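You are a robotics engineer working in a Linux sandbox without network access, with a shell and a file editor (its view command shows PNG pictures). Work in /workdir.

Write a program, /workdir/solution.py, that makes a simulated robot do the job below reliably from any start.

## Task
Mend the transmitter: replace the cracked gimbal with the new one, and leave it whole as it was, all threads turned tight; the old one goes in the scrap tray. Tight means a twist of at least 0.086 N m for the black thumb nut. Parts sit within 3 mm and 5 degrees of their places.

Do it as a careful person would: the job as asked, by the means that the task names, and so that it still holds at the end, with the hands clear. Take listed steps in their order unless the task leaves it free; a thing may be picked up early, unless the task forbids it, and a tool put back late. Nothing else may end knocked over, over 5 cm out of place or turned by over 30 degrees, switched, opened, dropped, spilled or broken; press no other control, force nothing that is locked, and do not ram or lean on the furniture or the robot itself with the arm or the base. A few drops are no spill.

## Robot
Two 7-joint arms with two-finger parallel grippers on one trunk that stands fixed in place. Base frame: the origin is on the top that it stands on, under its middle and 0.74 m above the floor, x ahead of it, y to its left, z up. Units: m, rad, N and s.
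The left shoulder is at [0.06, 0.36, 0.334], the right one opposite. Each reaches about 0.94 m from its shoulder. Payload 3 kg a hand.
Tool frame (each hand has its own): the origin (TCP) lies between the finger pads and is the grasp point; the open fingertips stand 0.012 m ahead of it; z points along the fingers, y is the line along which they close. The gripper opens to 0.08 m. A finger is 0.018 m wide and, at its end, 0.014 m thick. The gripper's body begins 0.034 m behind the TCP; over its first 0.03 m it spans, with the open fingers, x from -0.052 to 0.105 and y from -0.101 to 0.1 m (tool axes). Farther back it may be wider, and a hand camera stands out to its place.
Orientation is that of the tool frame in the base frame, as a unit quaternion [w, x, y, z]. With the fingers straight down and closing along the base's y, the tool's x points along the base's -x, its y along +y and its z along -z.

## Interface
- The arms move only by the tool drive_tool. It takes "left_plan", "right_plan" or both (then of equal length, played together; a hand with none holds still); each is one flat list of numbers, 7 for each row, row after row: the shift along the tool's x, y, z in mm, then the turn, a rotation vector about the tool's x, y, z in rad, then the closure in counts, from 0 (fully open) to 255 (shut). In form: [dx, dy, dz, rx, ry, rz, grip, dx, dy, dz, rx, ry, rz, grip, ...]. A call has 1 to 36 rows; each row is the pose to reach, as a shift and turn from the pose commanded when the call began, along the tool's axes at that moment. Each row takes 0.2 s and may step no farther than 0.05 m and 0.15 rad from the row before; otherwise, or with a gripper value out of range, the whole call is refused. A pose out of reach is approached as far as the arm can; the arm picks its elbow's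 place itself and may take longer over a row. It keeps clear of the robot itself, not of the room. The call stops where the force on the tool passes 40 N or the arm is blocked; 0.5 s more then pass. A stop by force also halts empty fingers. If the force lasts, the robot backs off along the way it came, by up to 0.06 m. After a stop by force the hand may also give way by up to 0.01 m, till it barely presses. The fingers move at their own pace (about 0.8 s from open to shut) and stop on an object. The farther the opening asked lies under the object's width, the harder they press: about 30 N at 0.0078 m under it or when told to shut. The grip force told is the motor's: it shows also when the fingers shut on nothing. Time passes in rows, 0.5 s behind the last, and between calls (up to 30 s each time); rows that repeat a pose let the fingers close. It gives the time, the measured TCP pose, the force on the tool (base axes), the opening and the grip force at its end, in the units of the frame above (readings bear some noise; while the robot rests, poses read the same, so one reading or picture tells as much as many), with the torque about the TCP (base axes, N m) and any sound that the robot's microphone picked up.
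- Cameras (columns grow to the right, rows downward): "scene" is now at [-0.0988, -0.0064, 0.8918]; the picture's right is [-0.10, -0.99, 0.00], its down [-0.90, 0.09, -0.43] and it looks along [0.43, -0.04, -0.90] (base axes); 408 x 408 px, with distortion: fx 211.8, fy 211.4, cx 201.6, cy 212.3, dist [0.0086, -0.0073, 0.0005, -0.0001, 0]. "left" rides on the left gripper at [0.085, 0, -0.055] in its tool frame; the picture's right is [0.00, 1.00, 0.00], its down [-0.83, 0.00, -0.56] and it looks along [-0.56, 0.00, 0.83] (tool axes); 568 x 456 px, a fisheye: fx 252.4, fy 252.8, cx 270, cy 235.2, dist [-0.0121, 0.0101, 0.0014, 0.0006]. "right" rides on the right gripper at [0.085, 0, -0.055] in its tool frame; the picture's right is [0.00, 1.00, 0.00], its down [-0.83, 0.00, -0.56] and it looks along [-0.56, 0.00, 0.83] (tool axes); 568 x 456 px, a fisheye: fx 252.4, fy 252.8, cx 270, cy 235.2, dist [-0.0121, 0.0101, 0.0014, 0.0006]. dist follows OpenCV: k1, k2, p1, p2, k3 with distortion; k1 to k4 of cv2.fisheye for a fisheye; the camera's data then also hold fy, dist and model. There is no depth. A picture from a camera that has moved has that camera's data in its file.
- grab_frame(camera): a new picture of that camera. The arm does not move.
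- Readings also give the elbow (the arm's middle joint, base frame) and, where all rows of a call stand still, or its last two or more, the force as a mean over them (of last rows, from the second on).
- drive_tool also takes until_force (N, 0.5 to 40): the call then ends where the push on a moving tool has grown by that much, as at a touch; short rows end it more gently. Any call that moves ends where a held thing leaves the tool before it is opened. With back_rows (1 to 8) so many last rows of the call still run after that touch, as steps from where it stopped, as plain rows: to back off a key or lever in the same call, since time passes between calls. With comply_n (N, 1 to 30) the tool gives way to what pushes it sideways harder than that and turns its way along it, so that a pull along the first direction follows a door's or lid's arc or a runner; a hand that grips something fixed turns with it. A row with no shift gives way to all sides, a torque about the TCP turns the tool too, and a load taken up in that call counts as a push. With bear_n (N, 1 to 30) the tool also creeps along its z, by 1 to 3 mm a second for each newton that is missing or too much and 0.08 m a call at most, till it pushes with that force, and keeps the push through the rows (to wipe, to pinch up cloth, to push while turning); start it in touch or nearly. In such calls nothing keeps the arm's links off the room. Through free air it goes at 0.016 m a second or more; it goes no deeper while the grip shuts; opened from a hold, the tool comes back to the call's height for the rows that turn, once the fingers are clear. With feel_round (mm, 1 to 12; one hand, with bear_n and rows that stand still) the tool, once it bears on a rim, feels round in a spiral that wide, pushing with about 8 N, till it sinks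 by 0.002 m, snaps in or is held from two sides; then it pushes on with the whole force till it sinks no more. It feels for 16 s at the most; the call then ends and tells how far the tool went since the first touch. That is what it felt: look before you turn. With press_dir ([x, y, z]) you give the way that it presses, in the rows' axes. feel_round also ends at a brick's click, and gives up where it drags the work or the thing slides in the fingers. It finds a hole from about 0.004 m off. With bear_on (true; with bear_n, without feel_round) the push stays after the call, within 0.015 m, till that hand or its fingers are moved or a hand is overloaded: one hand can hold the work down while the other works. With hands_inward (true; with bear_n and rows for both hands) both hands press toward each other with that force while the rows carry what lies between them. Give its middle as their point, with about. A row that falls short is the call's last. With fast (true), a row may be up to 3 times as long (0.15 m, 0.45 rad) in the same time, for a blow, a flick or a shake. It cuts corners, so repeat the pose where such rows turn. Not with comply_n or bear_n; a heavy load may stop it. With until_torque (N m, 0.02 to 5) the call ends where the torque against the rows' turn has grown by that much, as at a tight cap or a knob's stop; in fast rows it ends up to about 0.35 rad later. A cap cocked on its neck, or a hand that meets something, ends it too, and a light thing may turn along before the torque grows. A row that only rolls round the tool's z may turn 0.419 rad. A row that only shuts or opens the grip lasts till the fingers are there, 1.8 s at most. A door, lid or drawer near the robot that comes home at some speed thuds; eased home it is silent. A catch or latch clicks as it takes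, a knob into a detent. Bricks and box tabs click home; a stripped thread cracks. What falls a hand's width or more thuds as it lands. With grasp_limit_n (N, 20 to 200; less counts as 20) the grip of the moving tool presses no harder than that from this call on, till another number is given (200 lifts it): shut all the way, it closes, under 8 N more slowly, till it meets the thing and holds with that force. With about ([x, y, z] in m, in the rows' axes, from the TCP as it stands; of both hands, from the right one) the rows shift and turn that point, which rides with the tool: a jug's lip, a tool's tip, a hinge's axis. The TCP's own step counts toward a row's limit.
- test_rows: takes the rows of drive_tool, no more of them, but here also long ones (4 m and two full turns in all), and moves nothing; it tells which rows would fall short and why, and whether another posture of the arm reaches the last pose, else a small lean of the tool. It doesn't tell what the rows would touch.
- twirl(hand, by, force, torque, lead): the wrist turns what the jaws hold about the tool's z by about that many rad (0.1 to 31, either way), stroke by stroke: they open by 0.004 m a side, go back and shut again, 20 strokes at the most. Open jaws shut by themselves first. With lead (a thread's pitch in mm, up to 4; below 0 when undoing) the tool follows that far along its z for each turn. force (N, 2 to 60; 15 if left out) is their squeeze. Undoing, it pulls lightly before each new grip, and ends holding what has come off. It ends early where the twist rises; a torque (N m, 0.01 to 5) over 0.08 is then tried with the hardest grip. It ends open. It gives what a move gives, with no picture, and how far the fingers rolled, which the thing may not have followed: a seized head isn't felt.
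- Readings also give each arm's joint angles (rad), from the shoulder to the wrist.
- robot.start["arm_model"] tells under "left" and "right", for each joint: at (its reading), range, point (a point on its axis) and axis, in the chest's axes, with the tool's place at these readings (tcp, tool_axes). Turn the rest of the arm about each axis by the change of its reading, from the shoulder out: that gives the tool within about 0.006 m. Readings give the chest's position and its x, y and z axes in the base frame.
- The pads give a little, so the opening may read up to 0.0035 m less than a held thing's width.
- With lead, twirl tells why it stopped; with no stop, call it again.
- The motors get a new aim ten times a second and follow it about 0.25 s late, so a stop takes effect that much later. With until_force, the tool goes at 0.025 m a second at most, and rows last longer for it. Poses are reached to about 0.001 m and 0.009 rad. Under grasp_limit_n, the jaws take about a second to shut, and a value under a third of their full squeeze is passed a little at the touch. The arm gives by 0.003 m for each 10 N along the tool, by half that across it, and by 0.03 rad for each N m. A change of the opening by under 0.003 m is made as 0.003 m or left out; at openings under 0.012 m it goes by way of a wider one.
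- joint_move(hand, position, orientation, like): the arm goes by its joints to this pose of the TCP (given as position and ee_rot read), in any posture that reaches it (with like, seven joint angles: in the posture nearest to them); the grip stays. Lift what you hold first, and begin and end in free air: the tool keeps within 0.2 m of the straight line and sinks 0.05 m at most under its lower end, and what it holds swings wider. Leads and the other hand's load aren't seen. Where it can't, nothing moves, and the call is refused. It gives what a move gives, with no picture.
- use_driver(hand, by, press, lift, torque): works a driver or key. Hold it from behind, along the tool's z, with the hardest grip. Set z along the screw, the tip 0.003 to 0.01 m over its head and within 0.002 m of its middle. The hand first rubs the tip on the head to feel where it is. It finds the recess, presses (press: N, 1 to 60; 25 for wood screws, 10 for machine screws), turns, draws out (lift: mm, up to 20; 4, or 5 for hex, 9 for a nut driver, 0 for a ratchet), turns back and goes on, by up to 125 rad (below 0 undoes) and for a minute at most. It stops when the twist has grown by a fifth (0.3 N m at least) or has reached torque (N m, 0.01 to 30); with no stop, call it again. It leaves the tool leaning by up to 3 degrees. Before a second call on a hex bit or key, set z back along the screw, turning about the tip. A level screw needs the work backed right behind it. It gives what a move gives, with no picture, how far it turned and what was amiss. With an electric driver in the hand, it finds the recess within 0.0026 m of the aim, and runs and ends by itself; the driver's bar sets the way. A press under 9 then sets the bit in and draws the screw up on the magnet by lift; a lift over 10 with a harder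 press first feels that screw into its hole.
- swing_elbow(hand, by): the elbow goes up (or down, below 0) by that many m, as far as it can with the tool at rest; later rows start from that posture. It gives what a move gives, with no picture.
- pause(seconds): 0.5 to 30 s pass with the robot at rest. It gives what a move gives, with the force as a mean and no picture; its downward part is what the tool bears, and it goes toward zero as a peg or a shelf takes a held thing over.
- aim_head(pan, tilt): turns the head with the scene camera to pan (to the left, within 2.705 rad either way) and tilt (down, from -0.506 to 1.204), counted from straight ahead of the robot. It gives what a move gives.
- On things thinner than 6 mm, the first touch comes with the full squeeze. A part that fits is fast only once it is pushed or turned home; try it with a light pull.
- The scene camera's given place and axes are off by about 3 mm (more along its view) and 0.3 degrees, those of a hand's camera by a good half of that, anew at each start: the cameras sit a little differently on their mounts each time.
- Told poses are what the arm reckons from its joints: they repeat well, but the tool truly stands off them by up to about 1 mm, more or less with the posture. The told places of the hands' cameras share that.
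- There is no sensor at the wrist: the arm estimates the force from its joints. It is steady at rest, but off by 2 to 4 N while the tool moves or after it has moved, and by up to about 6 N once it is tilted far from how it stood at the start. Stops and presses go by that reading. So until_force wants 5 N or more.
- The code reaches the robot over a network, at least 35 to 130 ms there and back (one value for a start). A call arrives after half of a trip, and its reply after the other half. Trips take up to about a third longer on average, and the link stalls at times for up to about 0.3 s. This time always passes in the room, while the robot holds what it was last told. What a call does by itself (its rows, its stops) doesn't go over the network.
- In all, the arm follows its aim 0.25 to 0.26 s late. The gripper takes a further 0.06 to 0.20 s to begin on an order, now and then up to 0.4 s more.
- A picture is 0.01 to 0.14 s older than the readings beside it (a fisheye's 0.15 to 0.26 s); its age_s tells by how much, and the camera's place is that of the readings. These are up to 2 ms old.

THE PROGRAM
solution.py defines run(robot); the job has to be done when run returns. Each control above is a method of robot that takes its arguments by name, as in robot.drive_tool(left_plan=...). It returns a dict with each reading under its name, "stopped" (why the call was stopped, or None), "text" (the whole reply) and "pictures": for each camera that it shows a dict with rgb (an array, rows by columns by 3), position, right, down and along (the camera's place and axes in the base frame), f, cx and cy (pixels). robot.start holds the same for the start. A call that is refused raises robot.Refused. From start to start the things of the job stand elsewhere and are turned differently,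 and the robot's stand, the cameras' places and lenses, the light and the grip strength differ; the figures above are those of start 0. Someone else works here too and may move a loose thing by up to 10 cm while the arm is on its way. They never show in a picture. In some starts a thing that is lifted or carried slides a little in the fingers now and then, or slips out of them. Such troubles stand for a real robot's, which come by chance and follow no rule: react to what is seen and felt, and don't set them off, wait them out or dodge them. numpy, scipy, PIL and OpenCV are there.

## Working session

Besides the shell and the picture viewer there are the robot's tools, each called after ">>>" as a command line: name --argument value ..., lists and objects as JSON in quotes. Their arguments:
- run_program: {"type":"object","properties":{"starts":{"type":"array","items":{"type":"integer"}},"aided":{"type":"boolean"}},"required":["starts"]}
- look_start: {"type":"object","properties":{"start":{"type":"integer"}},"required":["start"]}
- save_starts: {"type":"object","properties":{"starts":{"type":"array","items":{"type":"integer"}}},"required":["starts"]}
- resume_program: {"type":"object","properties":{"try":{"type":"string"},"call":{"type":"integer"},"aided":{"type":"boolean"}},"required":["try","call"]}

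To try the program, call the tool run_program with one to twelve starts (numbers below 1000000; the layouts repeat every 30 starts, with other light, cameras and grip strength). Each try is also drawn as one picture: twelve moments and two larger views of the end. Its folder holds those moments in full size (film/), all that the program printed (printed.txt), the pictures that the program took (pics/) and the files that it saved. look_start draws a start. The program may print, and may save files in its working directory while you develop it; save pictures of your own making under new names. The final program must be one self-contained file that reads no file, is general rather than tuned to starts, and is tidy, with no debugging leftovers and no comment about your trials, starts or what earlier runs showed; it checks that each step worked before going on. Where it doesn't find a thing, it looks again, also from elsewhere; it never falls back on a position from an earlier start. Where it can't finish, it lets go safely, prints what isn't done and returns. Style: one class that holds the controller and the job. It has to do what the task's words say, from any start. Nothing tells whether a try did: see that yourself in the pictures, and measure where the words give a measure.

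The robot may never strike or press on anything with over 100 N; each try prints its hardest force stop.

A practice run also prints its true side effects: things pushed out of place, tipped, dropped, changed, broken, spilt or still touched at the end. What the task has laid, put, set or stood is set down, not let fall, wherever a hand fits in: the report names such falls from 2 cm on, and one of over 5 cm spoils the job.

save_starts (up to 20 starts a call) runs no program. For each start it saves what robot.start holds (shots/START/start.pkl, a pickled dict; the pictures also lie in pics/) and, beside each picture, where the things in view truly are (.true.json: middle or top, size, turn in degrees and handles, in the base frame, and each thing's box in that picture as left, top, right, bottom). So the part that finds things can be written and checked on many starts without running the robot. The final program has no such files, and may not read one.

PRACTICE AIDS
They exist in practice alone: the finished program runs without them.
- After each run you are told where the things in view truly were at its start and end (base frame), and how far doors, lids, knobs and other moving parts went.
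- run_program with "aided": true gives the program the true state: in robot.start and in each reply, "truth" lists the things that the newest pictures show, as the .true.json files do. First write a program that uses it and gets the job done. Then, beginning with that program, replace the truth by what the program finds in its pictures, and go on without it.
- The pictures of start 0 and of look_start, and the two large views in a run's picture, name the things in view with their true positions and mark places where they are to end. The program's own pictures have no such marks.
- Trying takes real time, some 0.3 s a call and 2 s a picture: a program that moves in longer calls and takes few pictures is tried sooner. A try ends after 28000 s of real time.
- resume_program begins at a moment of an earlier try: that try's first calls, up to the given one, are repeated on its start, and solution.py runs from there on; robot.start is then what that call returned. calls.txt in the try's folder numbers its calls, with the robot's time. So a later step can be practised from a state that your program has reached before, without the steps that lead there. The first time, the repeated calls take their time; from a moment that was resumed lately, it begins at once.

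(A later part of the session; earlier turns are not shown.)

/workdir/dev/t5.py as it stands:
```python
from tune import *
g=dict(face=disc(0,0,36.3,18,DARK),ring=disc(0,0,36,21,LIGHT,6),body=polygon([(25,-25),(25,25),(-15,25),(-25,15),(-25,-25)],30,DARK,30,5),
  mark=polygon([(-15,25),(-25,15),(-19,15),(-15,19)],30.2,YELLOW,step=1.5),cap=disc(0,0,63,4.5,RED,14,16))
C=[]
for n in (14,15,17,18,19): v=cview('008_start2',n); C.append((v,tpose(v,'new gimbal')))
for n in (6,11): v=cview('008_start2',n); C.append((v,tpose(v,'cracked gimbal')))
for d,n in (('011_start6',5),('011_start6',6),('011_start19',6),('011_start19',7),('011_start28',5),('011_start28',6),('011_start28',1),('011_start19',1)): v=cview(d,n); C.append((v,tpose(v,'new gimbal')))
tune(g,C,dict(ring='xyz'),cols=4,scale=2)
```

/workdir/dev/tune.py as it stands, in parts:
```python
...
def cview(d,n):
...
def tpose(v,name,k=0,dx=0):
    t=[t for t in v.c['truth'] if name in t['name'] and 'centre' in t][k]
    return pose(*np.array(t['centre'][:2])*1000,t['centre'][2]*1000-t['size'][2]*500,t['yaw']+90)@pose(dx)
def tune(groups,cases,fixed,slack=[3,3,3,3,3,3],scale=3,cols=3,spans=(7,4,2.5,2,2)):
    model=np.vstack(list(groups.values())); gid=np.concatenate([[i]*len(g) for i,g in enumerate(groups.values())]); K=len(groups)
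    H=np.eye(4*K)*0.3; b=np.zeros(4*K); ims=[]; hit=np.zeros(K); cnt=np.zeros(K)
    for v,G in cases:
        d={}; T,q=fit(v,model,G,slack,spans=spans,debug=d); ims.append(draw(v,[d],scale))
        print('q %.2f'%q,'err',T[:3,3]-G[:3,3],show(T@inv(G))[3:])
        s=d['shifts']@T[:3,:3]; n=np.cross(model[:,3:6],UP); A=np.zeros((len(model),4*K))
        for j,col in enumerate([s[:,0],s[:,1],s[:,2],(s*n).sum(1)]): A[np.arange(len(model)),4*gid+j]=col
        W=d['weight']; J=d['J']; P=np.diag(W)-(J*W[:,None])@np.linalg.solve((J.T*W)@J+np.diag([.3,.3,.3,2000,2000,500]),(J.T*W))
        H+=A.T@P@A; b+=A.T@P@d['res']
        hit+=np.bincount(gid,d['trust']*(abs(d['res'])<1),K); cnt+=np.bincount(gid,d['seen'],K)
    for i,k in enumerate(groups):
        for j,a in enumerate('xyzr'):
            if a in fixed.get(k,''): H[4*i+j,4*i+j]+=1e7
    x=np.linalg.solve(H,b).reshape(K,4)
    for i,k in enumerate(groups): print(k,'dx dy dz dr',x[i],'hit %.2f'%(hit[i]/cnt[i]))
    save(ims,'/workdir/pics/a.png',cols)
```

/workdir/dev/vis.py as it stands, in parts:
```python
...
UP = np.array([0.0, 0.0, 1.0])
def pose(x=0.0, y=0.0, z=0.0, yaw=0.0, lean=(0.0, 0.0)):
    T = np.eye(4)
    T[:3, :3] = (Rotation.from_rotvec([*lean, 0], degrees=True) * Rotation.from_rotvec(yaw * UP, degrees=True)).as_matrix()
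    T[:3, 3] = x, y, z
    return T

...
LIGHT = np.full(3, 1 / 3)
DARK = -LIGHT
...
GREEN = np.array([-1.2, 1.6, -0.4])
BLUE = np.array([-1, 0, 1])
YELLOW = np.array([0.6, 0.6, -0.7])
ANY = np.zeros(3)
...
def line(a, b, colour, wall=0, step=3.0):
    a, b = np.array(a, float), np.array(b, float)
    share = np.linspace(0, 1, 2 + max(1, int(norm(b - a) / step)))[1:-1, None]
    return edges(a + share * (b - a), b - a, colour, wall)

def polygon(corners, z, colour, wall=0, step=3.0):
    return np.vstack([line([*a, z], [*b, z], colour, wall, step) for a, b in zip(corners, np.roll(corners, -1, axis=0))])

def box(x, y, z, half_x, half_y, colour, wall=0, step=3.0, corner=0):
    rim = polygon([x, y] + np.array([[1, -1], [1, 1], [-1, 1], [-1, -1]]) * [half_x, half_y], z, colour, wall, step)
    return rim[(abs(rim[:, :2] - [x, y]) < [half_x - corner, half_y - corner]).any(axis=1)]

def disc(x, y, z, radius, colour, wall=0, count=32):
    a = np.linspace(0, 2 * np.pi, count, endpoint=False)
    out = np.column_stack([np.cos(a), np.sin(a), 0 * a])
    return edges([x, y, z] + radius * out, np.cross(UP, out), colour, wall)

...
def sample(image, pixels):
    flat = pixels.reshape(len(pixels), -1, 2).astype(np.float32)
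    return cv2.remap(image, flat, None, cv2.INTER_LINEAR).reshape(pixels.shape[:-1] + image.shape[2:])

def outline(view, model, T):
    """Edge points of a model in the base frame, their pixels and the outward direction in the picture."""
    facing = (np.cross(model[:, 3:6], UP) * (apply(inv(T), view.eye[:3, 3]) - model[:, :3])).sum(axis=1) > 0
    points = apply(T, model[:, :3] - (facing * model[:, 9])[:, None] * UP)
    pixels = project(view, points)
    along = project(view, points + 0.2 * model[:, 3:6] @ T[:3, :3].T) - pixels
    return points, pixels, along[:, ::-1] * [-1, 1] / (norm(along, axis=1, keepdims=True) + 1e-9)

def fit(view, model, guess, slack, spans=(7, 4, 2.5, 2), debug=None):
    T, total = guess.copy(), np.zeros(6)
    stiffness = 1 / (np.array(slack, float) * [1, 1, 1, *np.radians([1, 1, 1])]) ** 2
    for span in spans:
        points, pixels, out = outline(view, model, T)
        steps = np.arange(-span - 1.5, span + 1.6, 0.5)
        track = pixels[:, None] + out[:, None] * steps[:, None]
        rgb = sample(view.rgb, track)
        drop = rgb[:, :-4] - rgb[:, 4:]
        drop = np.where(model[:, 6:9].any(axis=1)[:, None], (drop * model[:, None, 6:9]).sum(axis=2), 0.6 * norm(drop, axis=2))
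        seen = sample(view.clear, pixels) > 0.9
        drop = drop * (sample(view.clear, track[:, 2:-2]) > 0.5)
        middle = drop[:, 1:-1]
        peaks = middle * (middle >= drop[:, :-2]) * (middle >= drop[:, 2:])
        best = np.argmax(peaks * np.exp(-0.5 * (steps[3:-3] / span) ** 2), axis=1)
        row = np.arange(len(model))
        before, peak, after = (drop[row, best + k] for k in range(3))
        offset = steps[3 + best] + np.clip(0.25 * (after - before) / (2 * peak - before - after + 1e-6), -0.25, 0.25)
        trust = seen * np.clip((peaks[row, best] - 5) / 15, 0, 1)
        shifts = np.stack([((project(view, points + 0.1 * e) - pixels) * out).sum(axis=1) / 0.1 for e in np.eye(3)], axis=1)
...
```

View /workdir/pics/a.png

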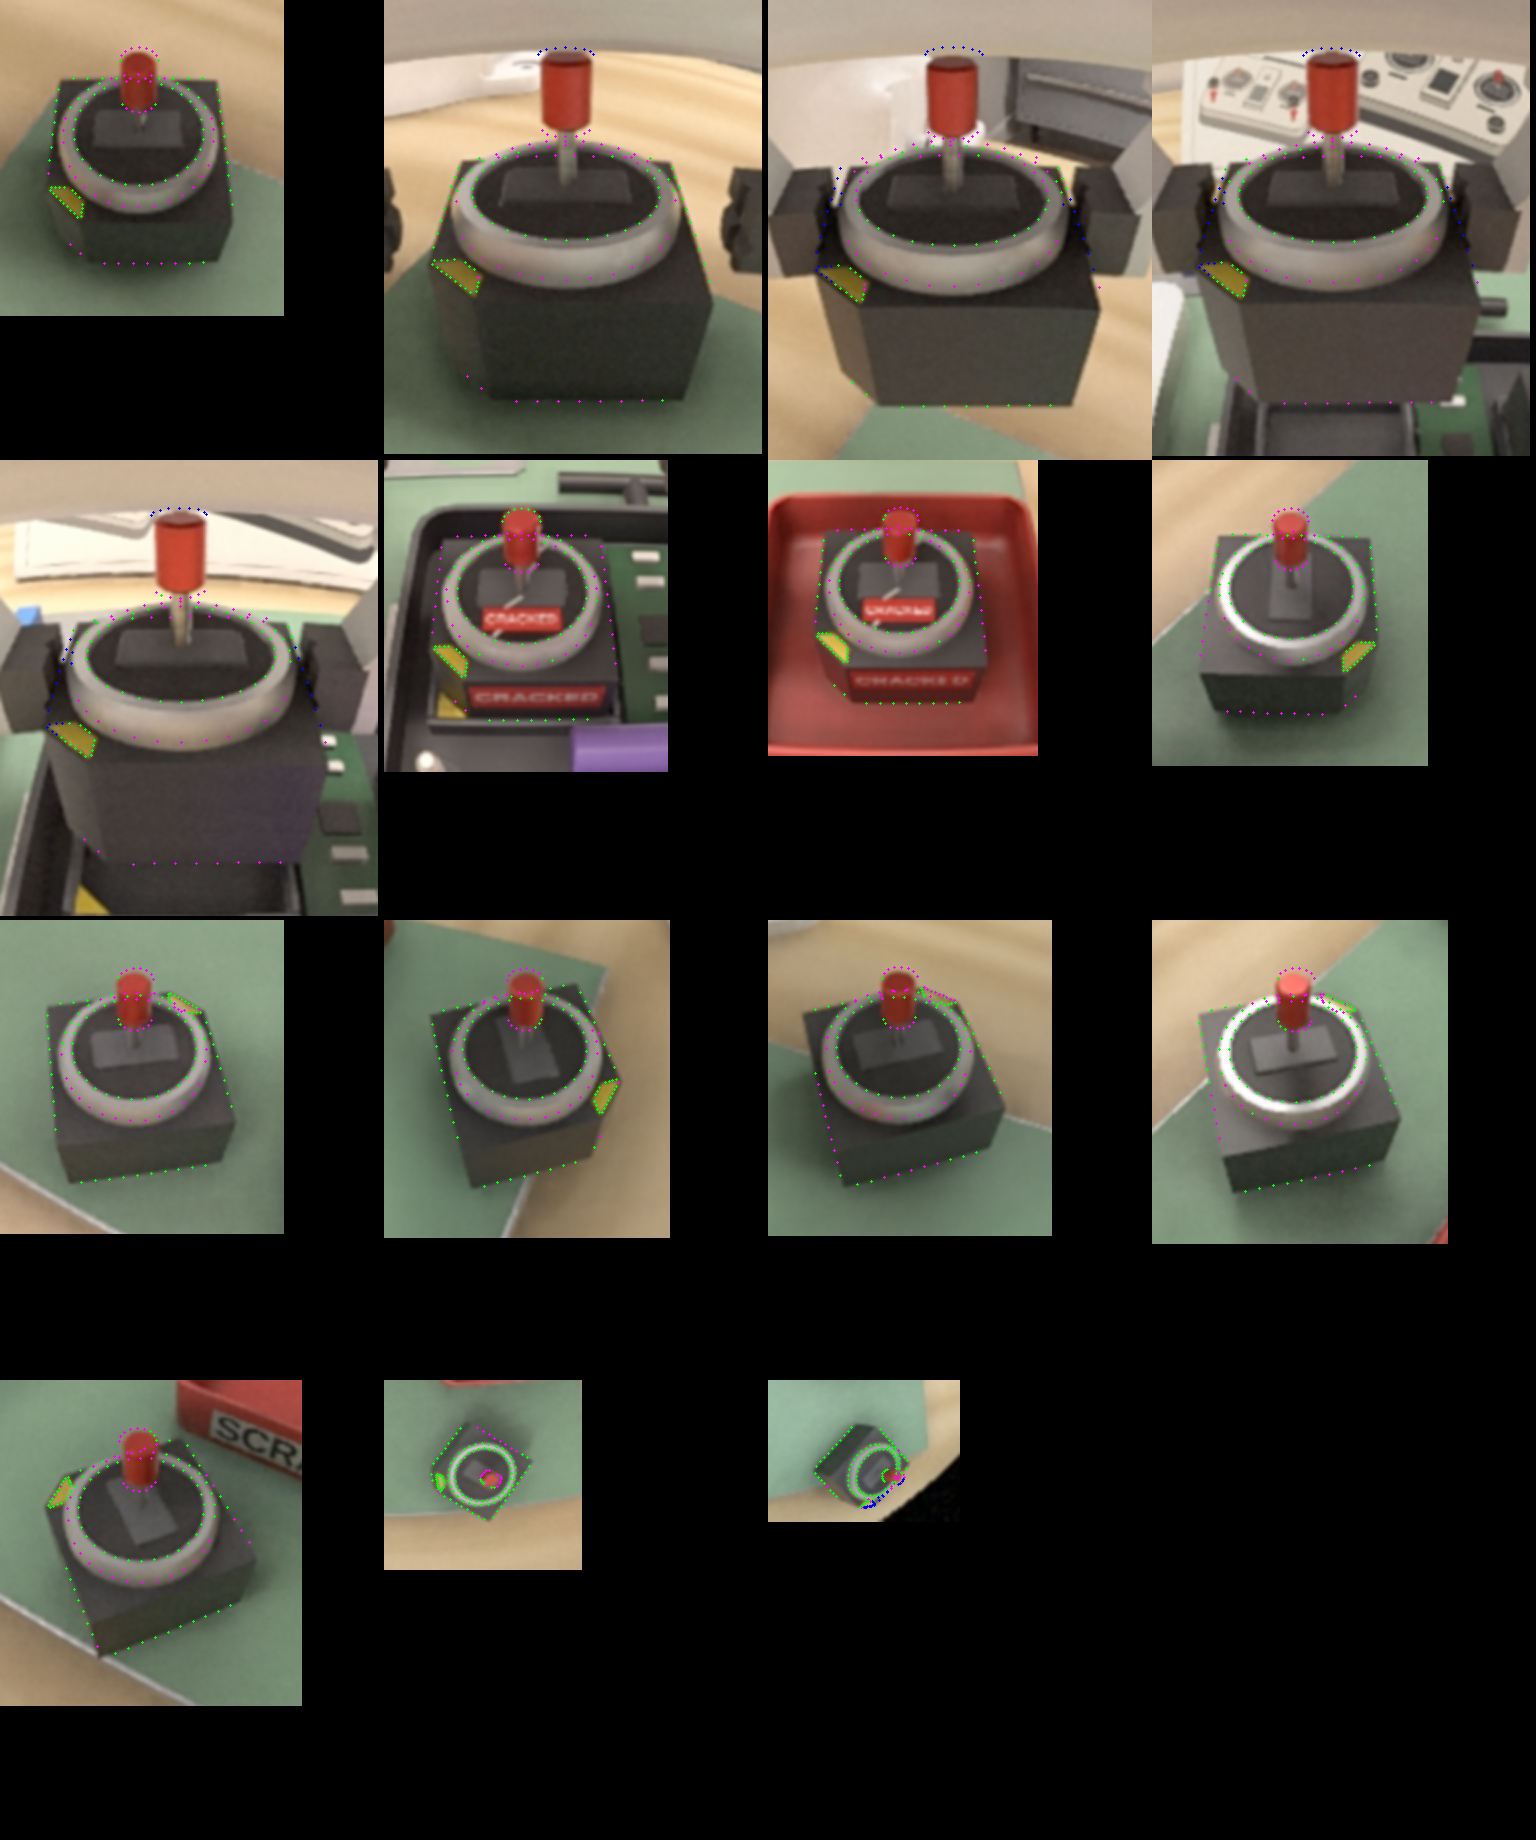

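```bash
cd /workdir && sed -i 's/ring=disc(0,0,36,21,LIGHT,6)/ring=disc(0,0,34.5,22,LIGHT,4.5)/; s/cap=disc(0,0,63,4.5,RED,14,16)/cap=disc(0,0,63,4,RED,12,16)/' dev/t5.py && python dev/t5.py && cat > dev/t6.py <<'E'
from tune import *
g=dict(rim=box(0,0,24,63,86,DARK,24,step=6,corner=18),
  **{f'chip{x}':box(x,0,10,2.5,5,LIGHT,step=2) for x in (-12,2,36,48)},pcb=np.vstack([line((-18,14,6),(55,14,6),-GREEN,step=5),line((-18,-14,6),(55,-14,6),GREEN,step=5)]),
  key=np.vstack([polygon([(-17.5,y+25.5),(-17.5,y+17),(-9,y+25.5)],14,YELLOW,step=2) for y in (46,-46)]))
C=[]
for d,n in (('007_start2',20),('007_start2',21),('007_start2',22),('008_start2',6),('008_start2',12),('008_start2',13),('008_start2',18),('008_start2',19),('009_start2',1)): v=cview(d,n); C.append((v,tpose(v,'lower shell',dx=-14)))
tune(g,C,dict(rim='xyz'),cols=3,scale=2)
E
python dev/t6.py
```

```text
q 0.81 err [-1.87  0.28 -2.  ] [-0.01  0.52  0.63]
q 0.61 err [-2.41 -0.51 -1.15] [-0.13  0.53  0.91]
q 0.53 err [-1.7  -0.57 -0.42] [0.11 0.85 1.1 ]
q 0.56 err [ 1.    0.79 -0.29] [ 0.22 -1.57 -0.42]
q 0.54 err [0.53 0.36 0.28] [-0.02 -0.9   0.05]
q 0.68 err [ 0.82 -1.28 -1.35] [ 0.56 -1.45 -0.14]
q 0.83 err [-0.4  -1.31 -0.92] [-0.1  -0.17 -0.03]
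q 0.77 err [-0.57  2.51 -0.69] [ 0.02  0.68 -1.05]
q 0.87 err [ 1.16  0.61 -0.3 ] [ 0.33 -0.4  -0.32]
q 0.88 err [ 0.78 -0.83 -0.62] [-0.04 -0.01  0.68]
q 0.72 err [-1.22  0.03 -0.15] [-0.12  1.23 -0.07]
q 0.66 err [-0.72  1.32 -0.69] [ 0.36  0.44 -0.16]
q 0.79 err [ 2.2  -0.12 -1.38] [-0.53 -1.22  0.54]
q 0.86 err [ 0.11 -1.7  -3.05] [-0.15 -0.03 -0.86]
q 0.86 err [ 0.65 -2.07 -1.46] [ 0.06 -0.91 -0.77]
face dx dy dz dr [-0.    0.02  0.2  -0.13] hit 0.81
ring dx dy dz dr [-0.    0.    0.    0.05] hit 0.73
body dx dy dz dr [ 0.07 -0.02 -0.04  0.02] hit 0.58
mark dx dy dz dr [ 0.22 -0.11 -0.12 -0.03] hit 0.88
cap dx dy dz dr [ 0.05  0.04 -0.24  0.04] hit 0.85
q 0.49 err [-0.64 -2.   -2.45] [-0.05  3.03 -0.02]
q 0.36 err [ 1.78 -0.76 -4.13] [-0.12 -4.81  0.2 ]
q 0.34 err [-0.25 -0.5  -0.37] [-0.07 -1.06  0.27]
q 0.75 err [-0.74 -0.94 -0.16] [-0.09 -0.81 -0.23]
q 0.83 err [ 0.13 -0.75  0.02] [-0.35 -0.63 -0.33]
q 0.71 err [-0.3   0.29 -1.28] [-0.19 -5.68  0.04]
q 0.62 err [-0.84  0.22  0.04] [ 0.04 -0.69 -0.68]
q 0.63 err [-0.21 -0.69 -0.62] [-0.27 -1.83  0.49]
q 0.73 err [-1.57  0.08  1.7 ] [ 0.01 -0.94 -1.54]
rim dx dy dz dr [-0.   -0.    0.   -0.15] hit 0.69
chip-12 dx dy dz dr [ 0.01 -0.    0.35 -0.05] hit 0.60
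chip2 dx dy dz dr [ 0.02  0.12  0.47 -0.04] hit 0.50
chip36 dx dy dz dr [ 0.02 -0.05  0.1  -0.05] hit 0.52
chip48 dx dy dz dr [-0.08 -0.02  0.31 -0.07] hit 0.63
pcb dx dy dz dr [ 0.   -0.01  0.54  0.01] hit 0.35
key dx dy dz dr [-0.07  0.06 -0.07 -0.  ] hit 0.72
```

View /workdir/pics/a.png

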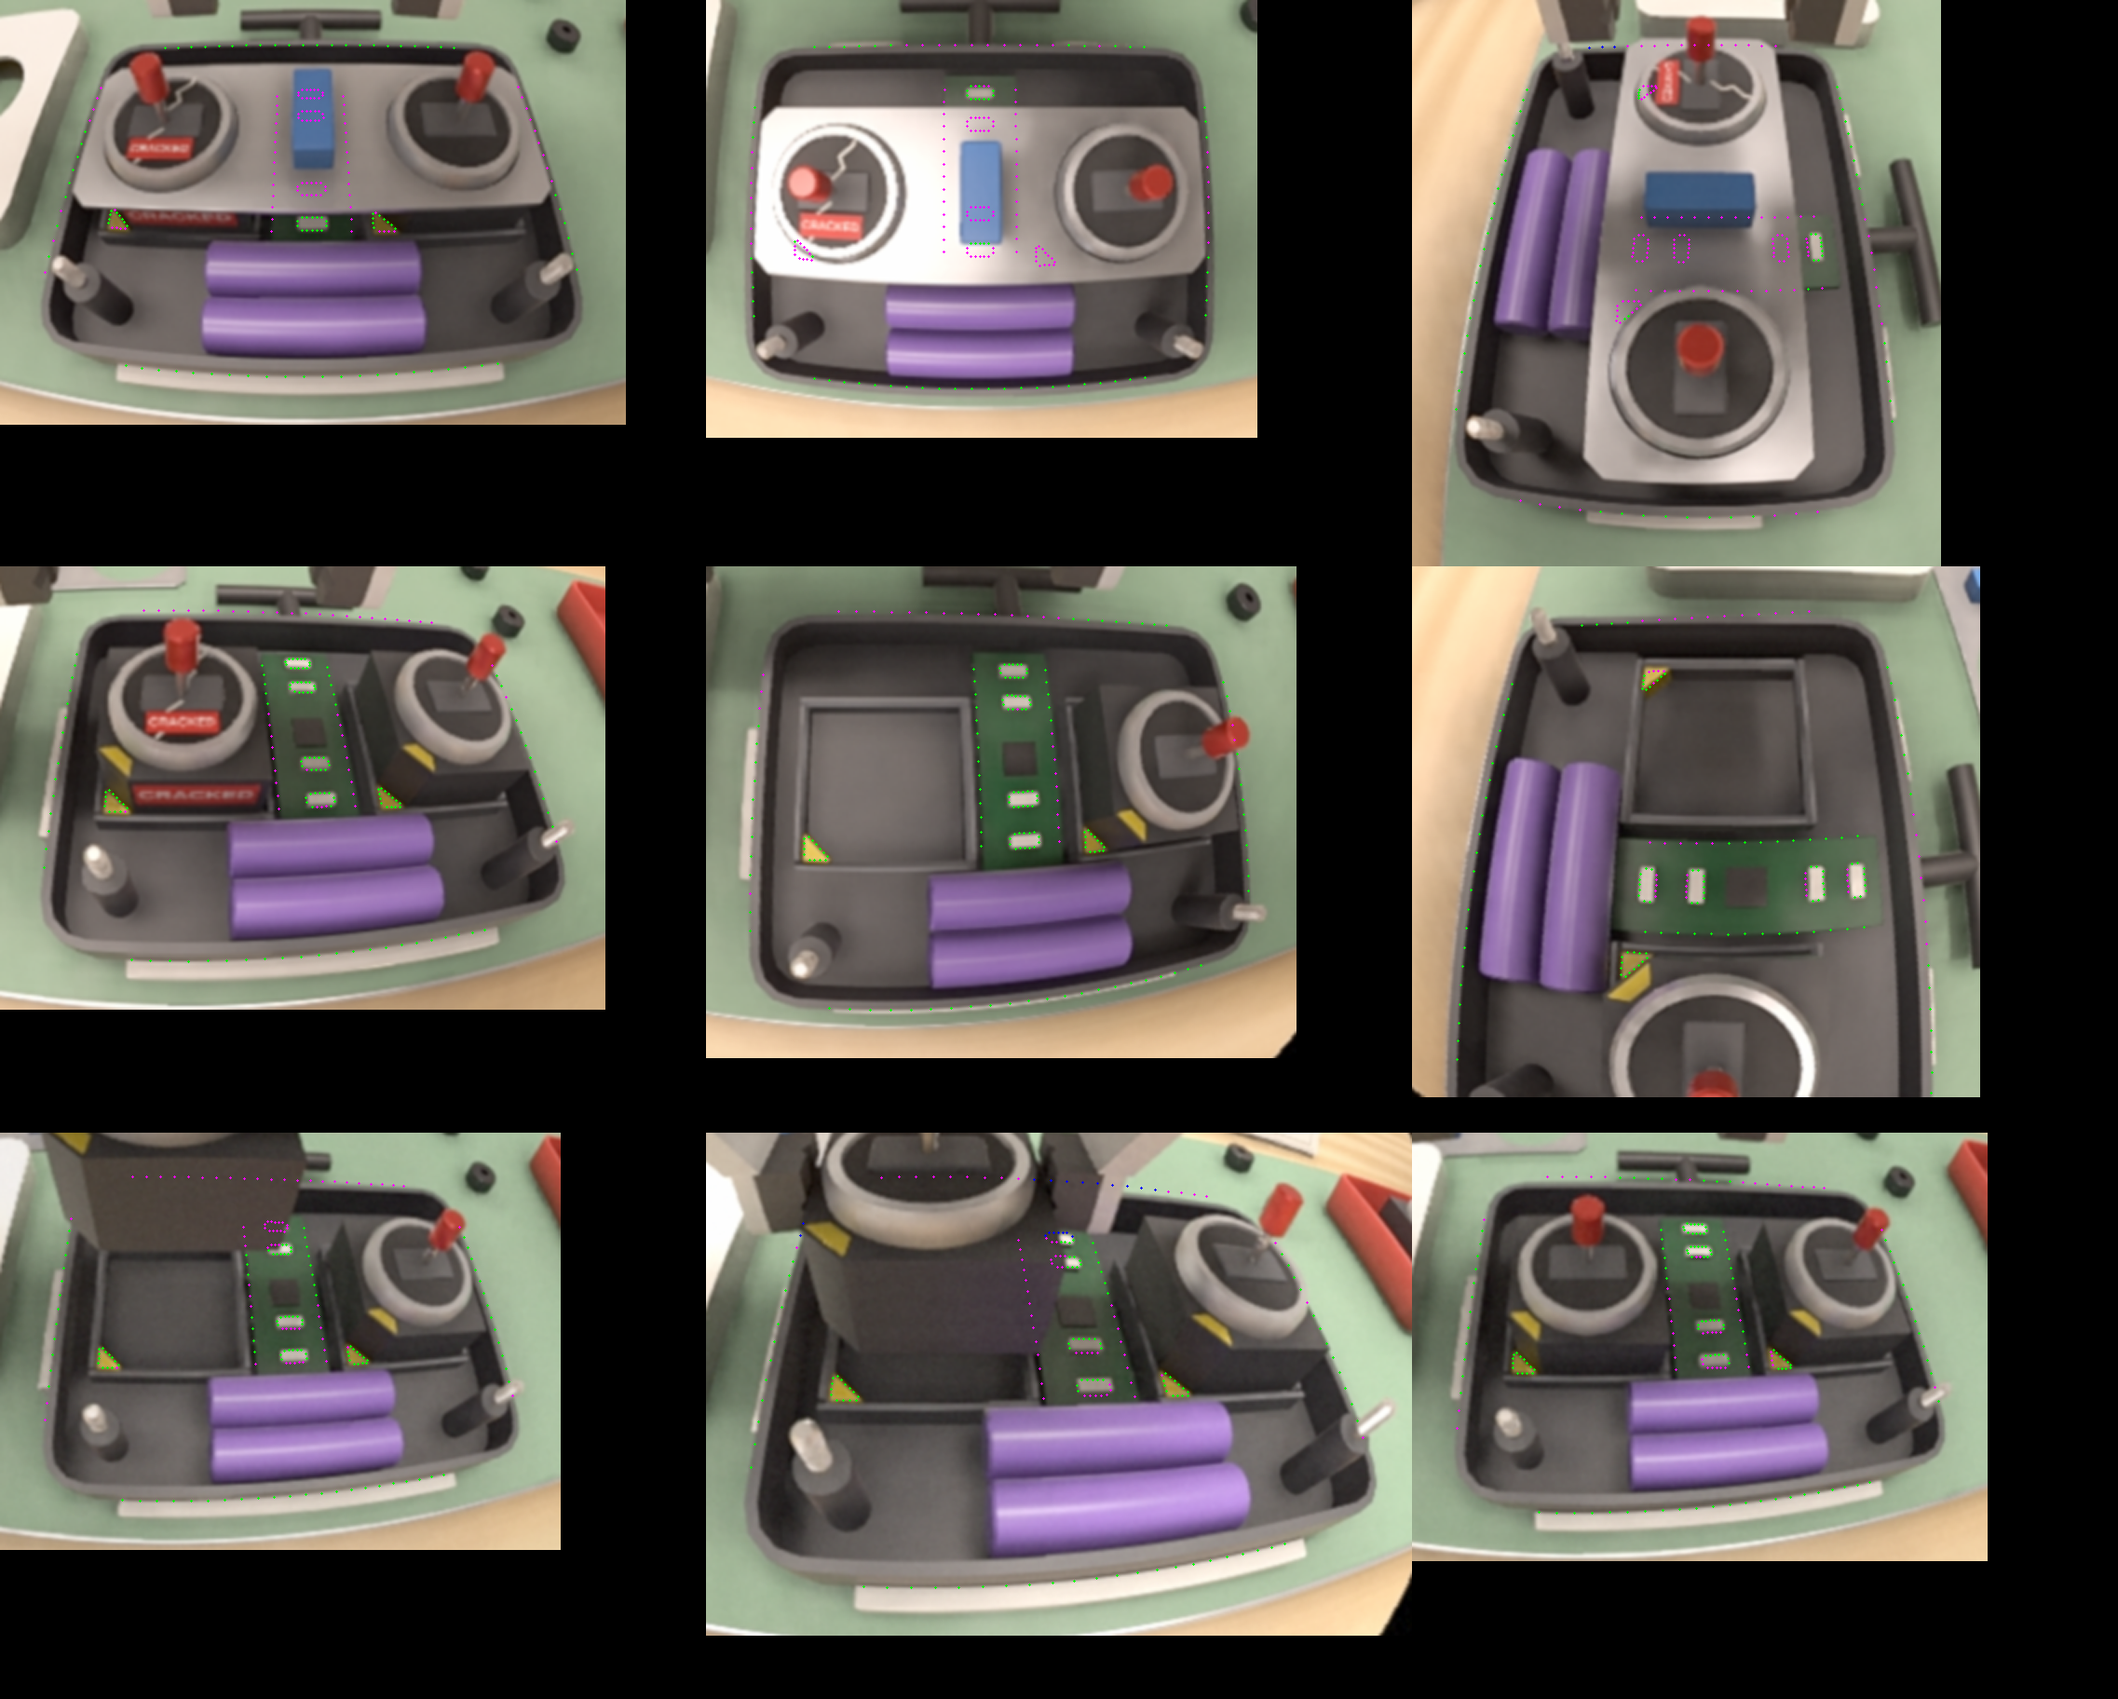

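```bash
cd /workdir && python - <<'E'
s=open('dev/tune.py').read()
s=s.replace("def tune(groups,cases,fixed,slack=[3,3,3,3,3,3],scale=3,cols=3,spans=(7,4,2.5,2,2)):","def tune(groups,*a,iters=6,**k):\n    tot=0\n    for it in range(iters):\n        x=tune1(groups,*a,quiet=it<iters-1,**k); tot=tot+x\n        for g,c in zip(groups.values(),x): g[:,:3]+=c[:3]+c[3]*np.cross(g[:,3:6],UP)\n    for n,c in zip(groups,tot): print('TOTAL',n,c)\ndef tune1(groups,cases,fixed,slack=[3,3,3,3,3,3],scale=3,cols=3,spans=(7,4,2.5,2,2),quiet=False):")
s=s.replace("        print('q %.2f'","        if not quiet: print('q %.2f'").replace("    for i,k in enumerate(groups): print(k,'dx dy dz dr',x[i],'hit %.2f'%(hit[i]/cnt[i]))\n    save","    if quiet: return x\n    print({k:round(float(hit[i]/cnt[i]),2) for i,k in enumerate(groups)})\n    save")+"    return x\n"
s=s.replace("np.diag([.3,.3,.3,2000,2000,500])","np.diag(1/(np.array(slack)*[1,1,1,.01745,.01745,.01745])**2)")
open('dev/tune.py','w').write(s)
s=open('dev/vis.py').read()
s=s.replace("    return points, pixels, along[:, ::-1] * [-1, 1] / (norm(along, axis=1, keepdims=True) + 1e-9)","    seen = (sample(view.clear, pixels) > 0.9) & ~(facing & (model[:, 9] < 0))\n    return points, pixels, along[:, ::-1] * [-1, 1] / (norm(along, axis=1, keepdims=True) + 1e-9), seen")
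s=s.replace("points, pixels, out = outline","points, pixels, out, seen = outline").replace("        seen = sample(view.clear, pixels) > 0.9\n","")
open('dev/vis.py','w').write(s)
E
cat > dev/t6.py <<'E'
from tune import *
g=dict(rim=box(0,0,24,63,86,DARK,-1,step=5,corner=18),
  **{f'chip{x}':box(x,0,11,2.5,5,LIGHT,step=2) for x in (-12,2,36,48)},pcb=np.vstack([line((-18,14,7),(55,14,7),-GREEN,step=5),line((-18,-14,7),(55,-14,7),GREEN,step=5)]),
  key=np.vstack([polygon([(-17.5,y+25.5),(-17.5,y+17),(-9,y+25.5)],14,YELLOW,step=2) for y in (46,-46)]),
  stud=np.vstack([disc(-44,y,47,2.5,LIGHT,7,12) for y in (66,-66)]))
C=[]
for d,n in (('007_start2',20),('007_start2',21),('007_start2',22),('008_start2',6),('008_start2',12),('008_start2',13),('008_start2',18),('008_start2',19),('009_start2',1)): v=cview(d,n); C.append((v,tpose(v,'lower shell',dx=-14)))
tune(g,C,dict(rim='xyz',stud='xy'),slack=[3,3,1,.4,.4,3],cols=3,scale=1.7)
E
python dev/t5.py; python dev/t6.py; cp pics/a.png pics/b.png
cat > dev/t7.py <<'E'
from tune import *
g=dict(plate=box(0,0,2,28,75,ANY,0,step=6,corner=7),holes=np.vstack([disc(0,y,2,23,ANY) for y in (46,-46)]),handle=box(0,0,14,15,6,BLUE,12,step=2))
C=[]
for d,n in (('007_start2',20),('007_start2',21),('007_start2',22),('008_start2',2),('008_start2',3),('008_start2',4),('008_start2',5),('009_start2',2),('009_start2',4)): v=cview(d,n); C.append((v,tpose(v,'clamp')))
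tune(g,C,dict(plate='xyz'),slack=[3,3,1,1,1,3],cols=3,scale=1.7)
E
python dev/t7.py
```

```text
q 0.86 err [-1.2   0.62 -1.21] [-0.12  0.54  0.34]
q 0.72 err [-1.66  0.04 -0.92] [-0.65  0.3   0.27]
q 0.72 err [-1.17 -0.55  0.31] [0.4  1.36 1.23]
q 0.71 err [0.01 0.55 0.13] [ 0.05 -1.13  0.23]
q 0.71 err [-0.34  0.3   0.37] [-0.53 -0.48  0.31]
q 0.70 err [-0.82 -1.37 -0.38] [ 0.33 -0.4   0.13]
q 0.82 err [-1.1  -1.35  0.05] [ 0.11 -0.27  0.12]
q 0.78 err [0.5  1.52 0.57] [ 0.42  0.15 -0.67]
q 0.88 err [0.93 0.26 0.54] [ 0.3  -0.57 -0.2 ]
q 0.89 err [ 0.52 -0.35  0.09] [ 0.21 -0.09  0.49]
q 0.77 err [-0.98  0.09  0.13] [-0.1   0.82 -0.14]
q 0.71 err [-0.4   1.16 -0.07] [ 0.15  0.36 -0.43]
q 0.79 err [ 1.25  0.08 -0.31] [-0.26 -0.78 -0.11]
q 0.81 err [ 0.14 -1.41 -1.66] [-0.16  0.41 -0.36]
q 0.85 err [ 0.62 -1.89 -1.03] [-0.04 -0.54 -0.42]
{'face': 0.9, 'ring': 0.74, 'body': 0.59, 'mark': 0.9, 'cap': 0.96}
TOTAL face [ 0.06 -0.    0.4  -0.28]
TOTAL ring [-0.   -0.    0.    0.01]
TOTAL body [ 0.07 -0.04 -0.09 -0.09]
TOTAL mark [ 0.59 -0.31 -0.36 -0.03]
TOTAL cap [ 0.03 -0.02 -0.56  0.05]
q 0.53 err [-0.93 -2.21 -0.98] [-0.23  0.27  0.23]
q 0.45 err [ 0.14 -0.62 -0.15] [-0.17  0.13  0.12]
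q 0.41 err [-0.16 -0.74 -0.28] [-0.1   0.09  0.19]
q 0.80 err [-1.24 -0.7  -0.49] [-0.16  0.28  0.15]
q 0.85 err [-0.01 -0.49 -0.11] [-0.08  0.04  0.09]
q 0.77 err [-0.86  0.13  0.27] [-0.17  0.04  0.27]
q 0.63 err [-0.92  0.44 -0.4 ] [-0.03  0.14  0.01]
q 0.65 err [-0.56 -0.47 -1.26] [-0.18  0.24  0.28]
q 0.76 err [-1.06  0.32  0.17] [-0.48  0.29  0.07]
{'rim': 0.68, 'chip-12': 0.75, 'chip2': 0.64, 'chip36': 0.55, 'chip48': 0.62, 'pcb': 0.44, 'key': 0.79, 'stud': 0.64}
TOTAL rim [-0.    0.   -0.   -0.18]
TOTAL chip-12 [ 0.06 -0.24  0.32 -0.24]
TOTAL chip2 [-0.08  0.23  0.67 -0.28]
TOTAL chip36 [-0.46 -0.06  1.15 -0.09]
TOTAL chip48 [-0.55 -0.08  1.49 -0.14]
TOTAL pcb [-0.   -0.01  2.05  0.01]
TOTAL key [-0.08 -0.16 -0.12  0.1 ]
TOTAL stud [ 0.   -0.   -0.82  0.15]
q 0.80 err [-0.94 -2.04 -0.99] [-0.15  0.02  0.23]
q 0.89 err [ 0.01 -0.52 -0.32] [-0.1   0.19  0.06]
q 0.82 err [-0.31 -0.48 -0.68] [0.13 0.05 0.12]
q 0.62 err [-0.65 -0.81 -0.05] [-0.25 -0.06 -0.03]
q 0.63 err [-0.21 -0.64 -0.19] [-0.18  0.5   0.08]
q 0.72 err [ 0.23  0.2  -0.32] [-0.1  0.4  0. ]
q 0.94 err [-0.27 -1.15 -1.03] [-0.1   0.67  0.12]
q 0.67 err [-0.34  0.52  0.07] [-0.04  0.27 -0.11]
q 0.76 err [-0.26 -0.96 -0.69] [-0.35 -0.19  0.28]
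{'plate': 0.82, 'holes': 0.74, 'handle': 0.8}
TOTAL plate [ 0.    0.   -0.    0.04]
TOTAL holes [-0.06  0.01  0.14 -0.08]
TOTAL handle [-0.02 -0.05 -0.28 -0.12]
```

View /workdir/pics/a.png

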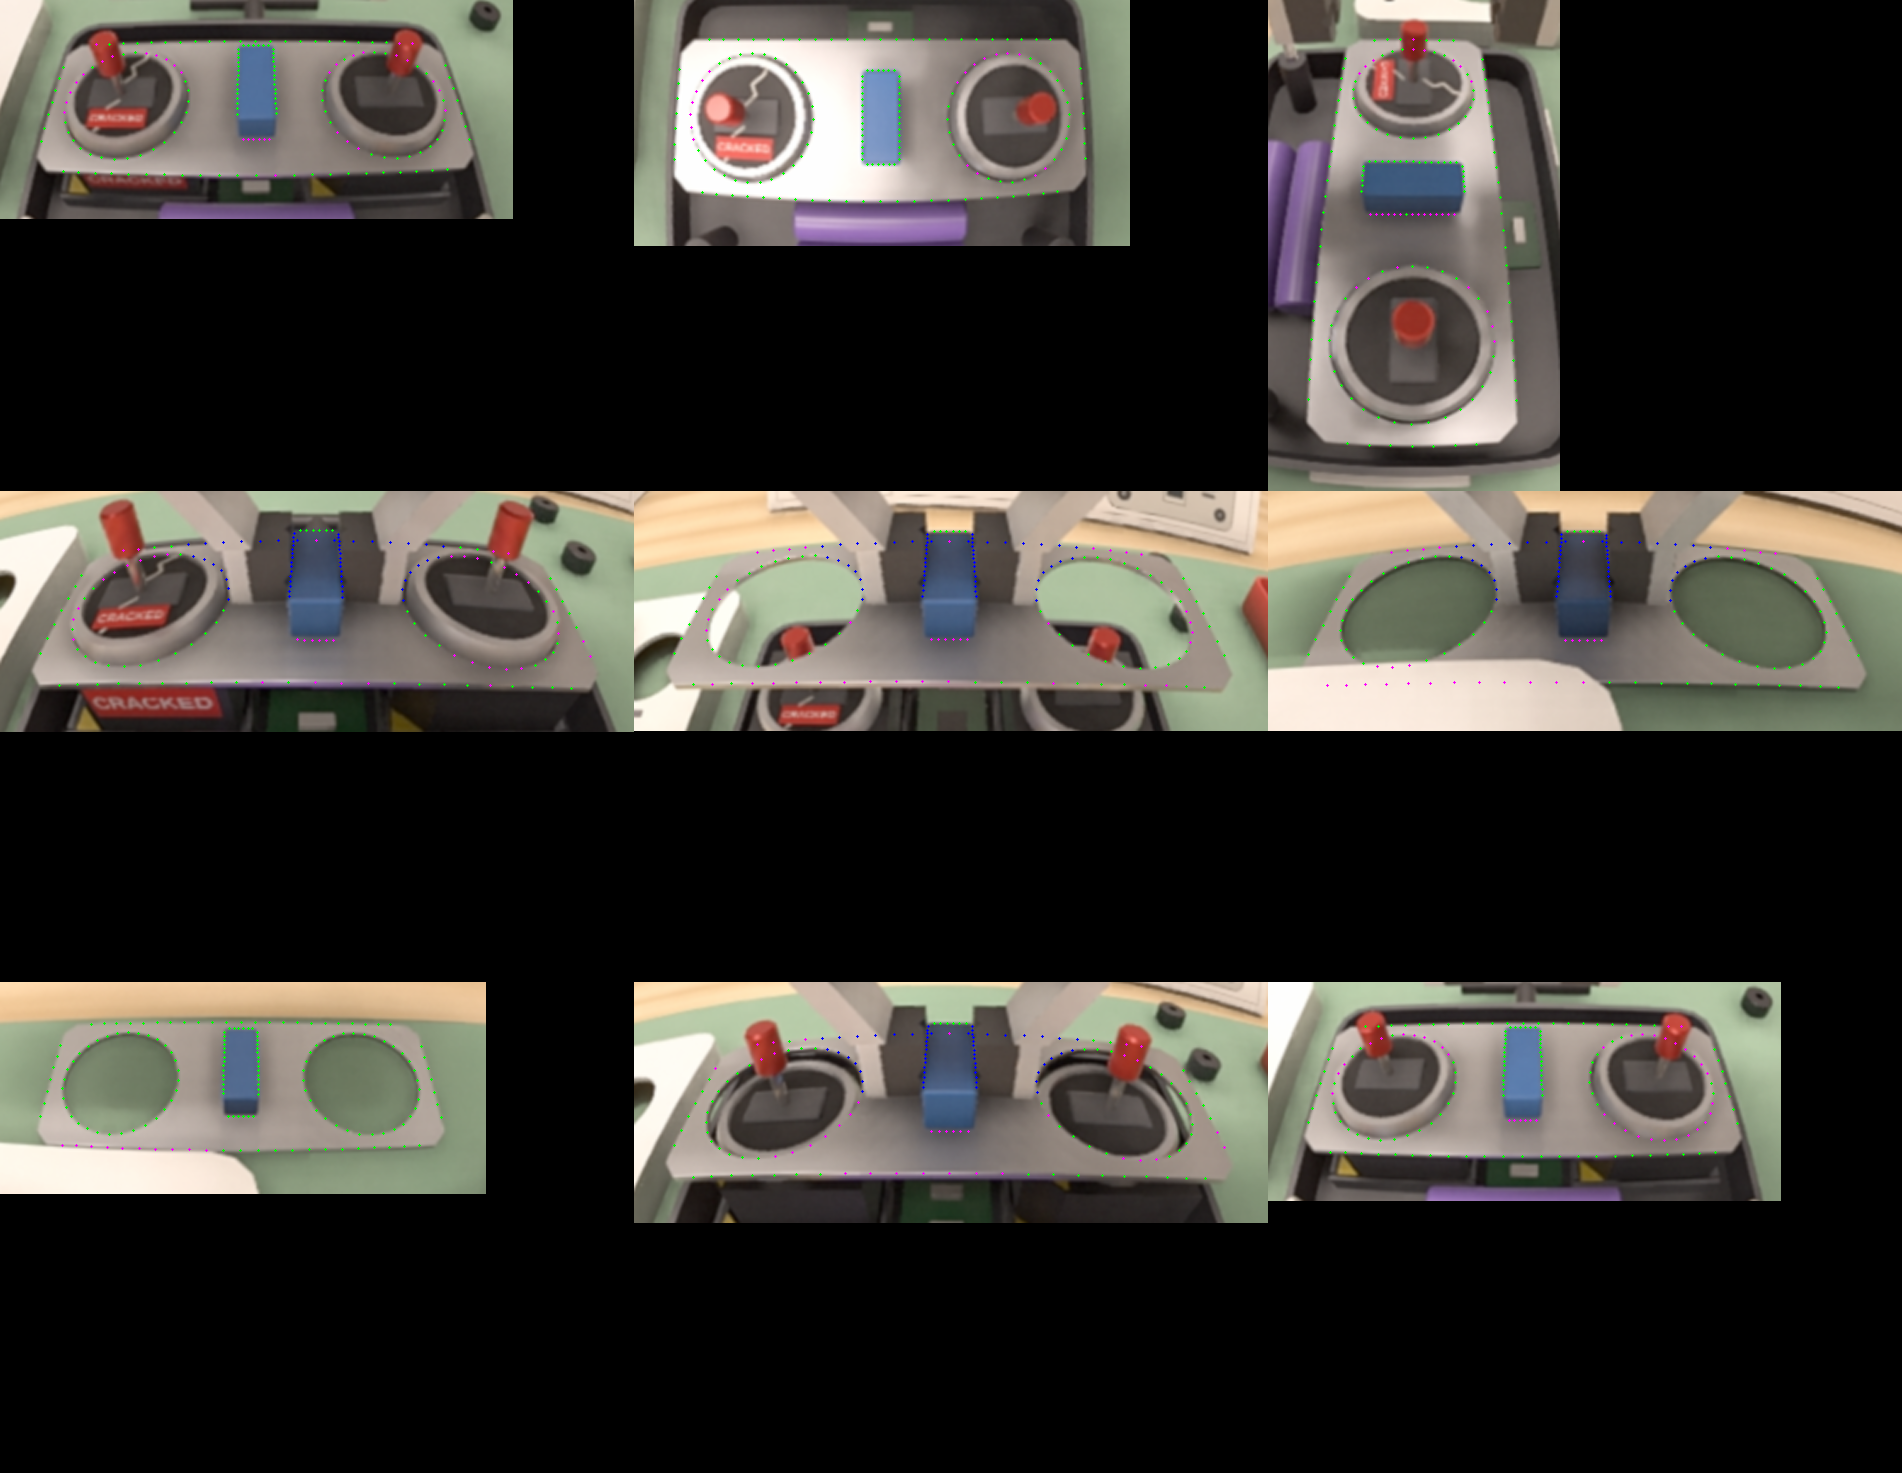

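```bash
cd /workdir && cat > dev/t8.py <<'E'
from tune import *
g=dict(rim=disc(0,0,12,8.5,DARK,12),hole=disc(0,0,12,3,DARK,0,12))
C=[]
def near(v):
    ts=[t for t in v.c['truth'] if 'nut' in t['name'] and 'black' in t['name']]
    t=min(ts,key=lambda t:norm(np.array(t['centre'][:2])*1000-v.hand[:2,3])); return pose(*np.array(t['centre'])*1000-[0,0,6])
for d,n in (('007_start2',2),('007_start2',3),('007_start2',13),('009_start2',8),('009_start2',9),('009_start2',10),('009_start2',11),('009_start2',12),('009_start2',13),('009_start2',18),('009_start2',21),('009_start2',22),('009_start2',24),('009_start2',25),('009_start2',26),('011_start6',3),('011_start7',3),('011_start9',4)): v=cview(d,n); C.append((v,near(v)))
tune(g,C,dict(rim='xyz',hole='xy'),slack=[3,3,.5,1,1,.1],cols=6,scale=3)
E
python dev/t8.py; cp pics/a.png pics/b.png
cat > dev/t9.py <<'E'
from tune import *
g=dict(rim=box(0,0,28,50,50,RED,28,step=5,corner=10))
C=[]
for d,n in (('008_start2',11),('011_start3',1),('011_start5',1),('011_start6',1),('011_start7',1),('011_start3',6),('011_start28',2),('008_start2',10)): v=cview(d,n); C.append((v,tpose(v,'tray')))
tune(g,C,dict(rim='xyz'),slack=[3,3,.5,1,1,3],cols=4,scale=1.5)
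E
python dev/t9.py
```

```text
q 1.00 err [-0.57 -1.27 -0.04] [-0.   -0.16 -0.07]
q 0.66 err [ 0.4  -0.31  0.01] [-0.    0.08  0.03]
q 0.89 err [-2.03 -1.92 -0.06] [-0.   -0.12 -0.04]
q 0.75 err [-0.07  0.15 -0.01] [-0.    0.04 -0.04]
q 0.60 err [1.47 0.46 0.07] [ 0.   -0.09 -0.01]
q 0.65 err [ 0.1  -0.39  0.  ] [-0.    0.04 -0.01]
q 0.50 err [ 0.05  0.61 -0.05] [-0.    0.03 -0.12]
q 0.65 err [-0.16 -0.12 -0.1 ] [-0.   -0.01 -0.12]
q 0.62 err [-0.62 -1.34  0.08] [-0.   -0.04  0.  ]
q 0.59 err [-1.   -1.07  0.06] [-0.    0.04 -0.03]
q 0.69 err [-0.33 -0.51 -0.02] [ 0.    0.03 -0.04]
q 0.73 err [-0.28 -0.49 -0.04] [-0.    0.04 -0.01]
q 0.57 err [ 0.56 -0.02  0.05] [-0.   -0.05  0.  ]
q 0.56 err [-0.56  0.28 -0.  ] [-0.    0.02 -0.07]
q 0.65 err [-0.45 -0.55  0.02] [-0.    0.03 -0.01]
q 0.68 err [0.38 0.98 0.02] [-0.   -0.07  0.04]
q 0.70 err [-0.53  0.19  0.01] [-0.   -0.02 -0.02]
q 0.60 err [ 1.16 -0.64 -0.04] [-0.   -0.05 -0.01]
{'rim': 0.62, 'hole': 0.82}
TOTAL rim [ 0.   0.  -0.  -0.1]
TOTAL hole [-0.   -0.    0.08 -0.3 ]Traceback (most recent call last):
  File "/workdir/dev/t9.py", line 4, in <module>
    for d,n in (('008_start2',11),('011_start3',1),('011_start5',1),('011_start6',1),('011_start7',1),('011_start3',6),('011_start28',2),('008_start2',10)): v=cview(d,n); C.append((v,tpose(v,'tray')))
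                                                                                                                                                                                       ~~~~~^^^^^^^^^^
  File "/workdir/dev/tune.py", line 19, in tpose
    t=[t for t in v.c['truth'] if name in t['name'] and 'centre' in t][k]
      ~~~~~~~~~~~~~~~~~~~~~~~~~~~~~~~~~~~~~~~~~~~~~~~~~~~~~~~~~~~~~~~~^^^
IndexError: list index out of range
```

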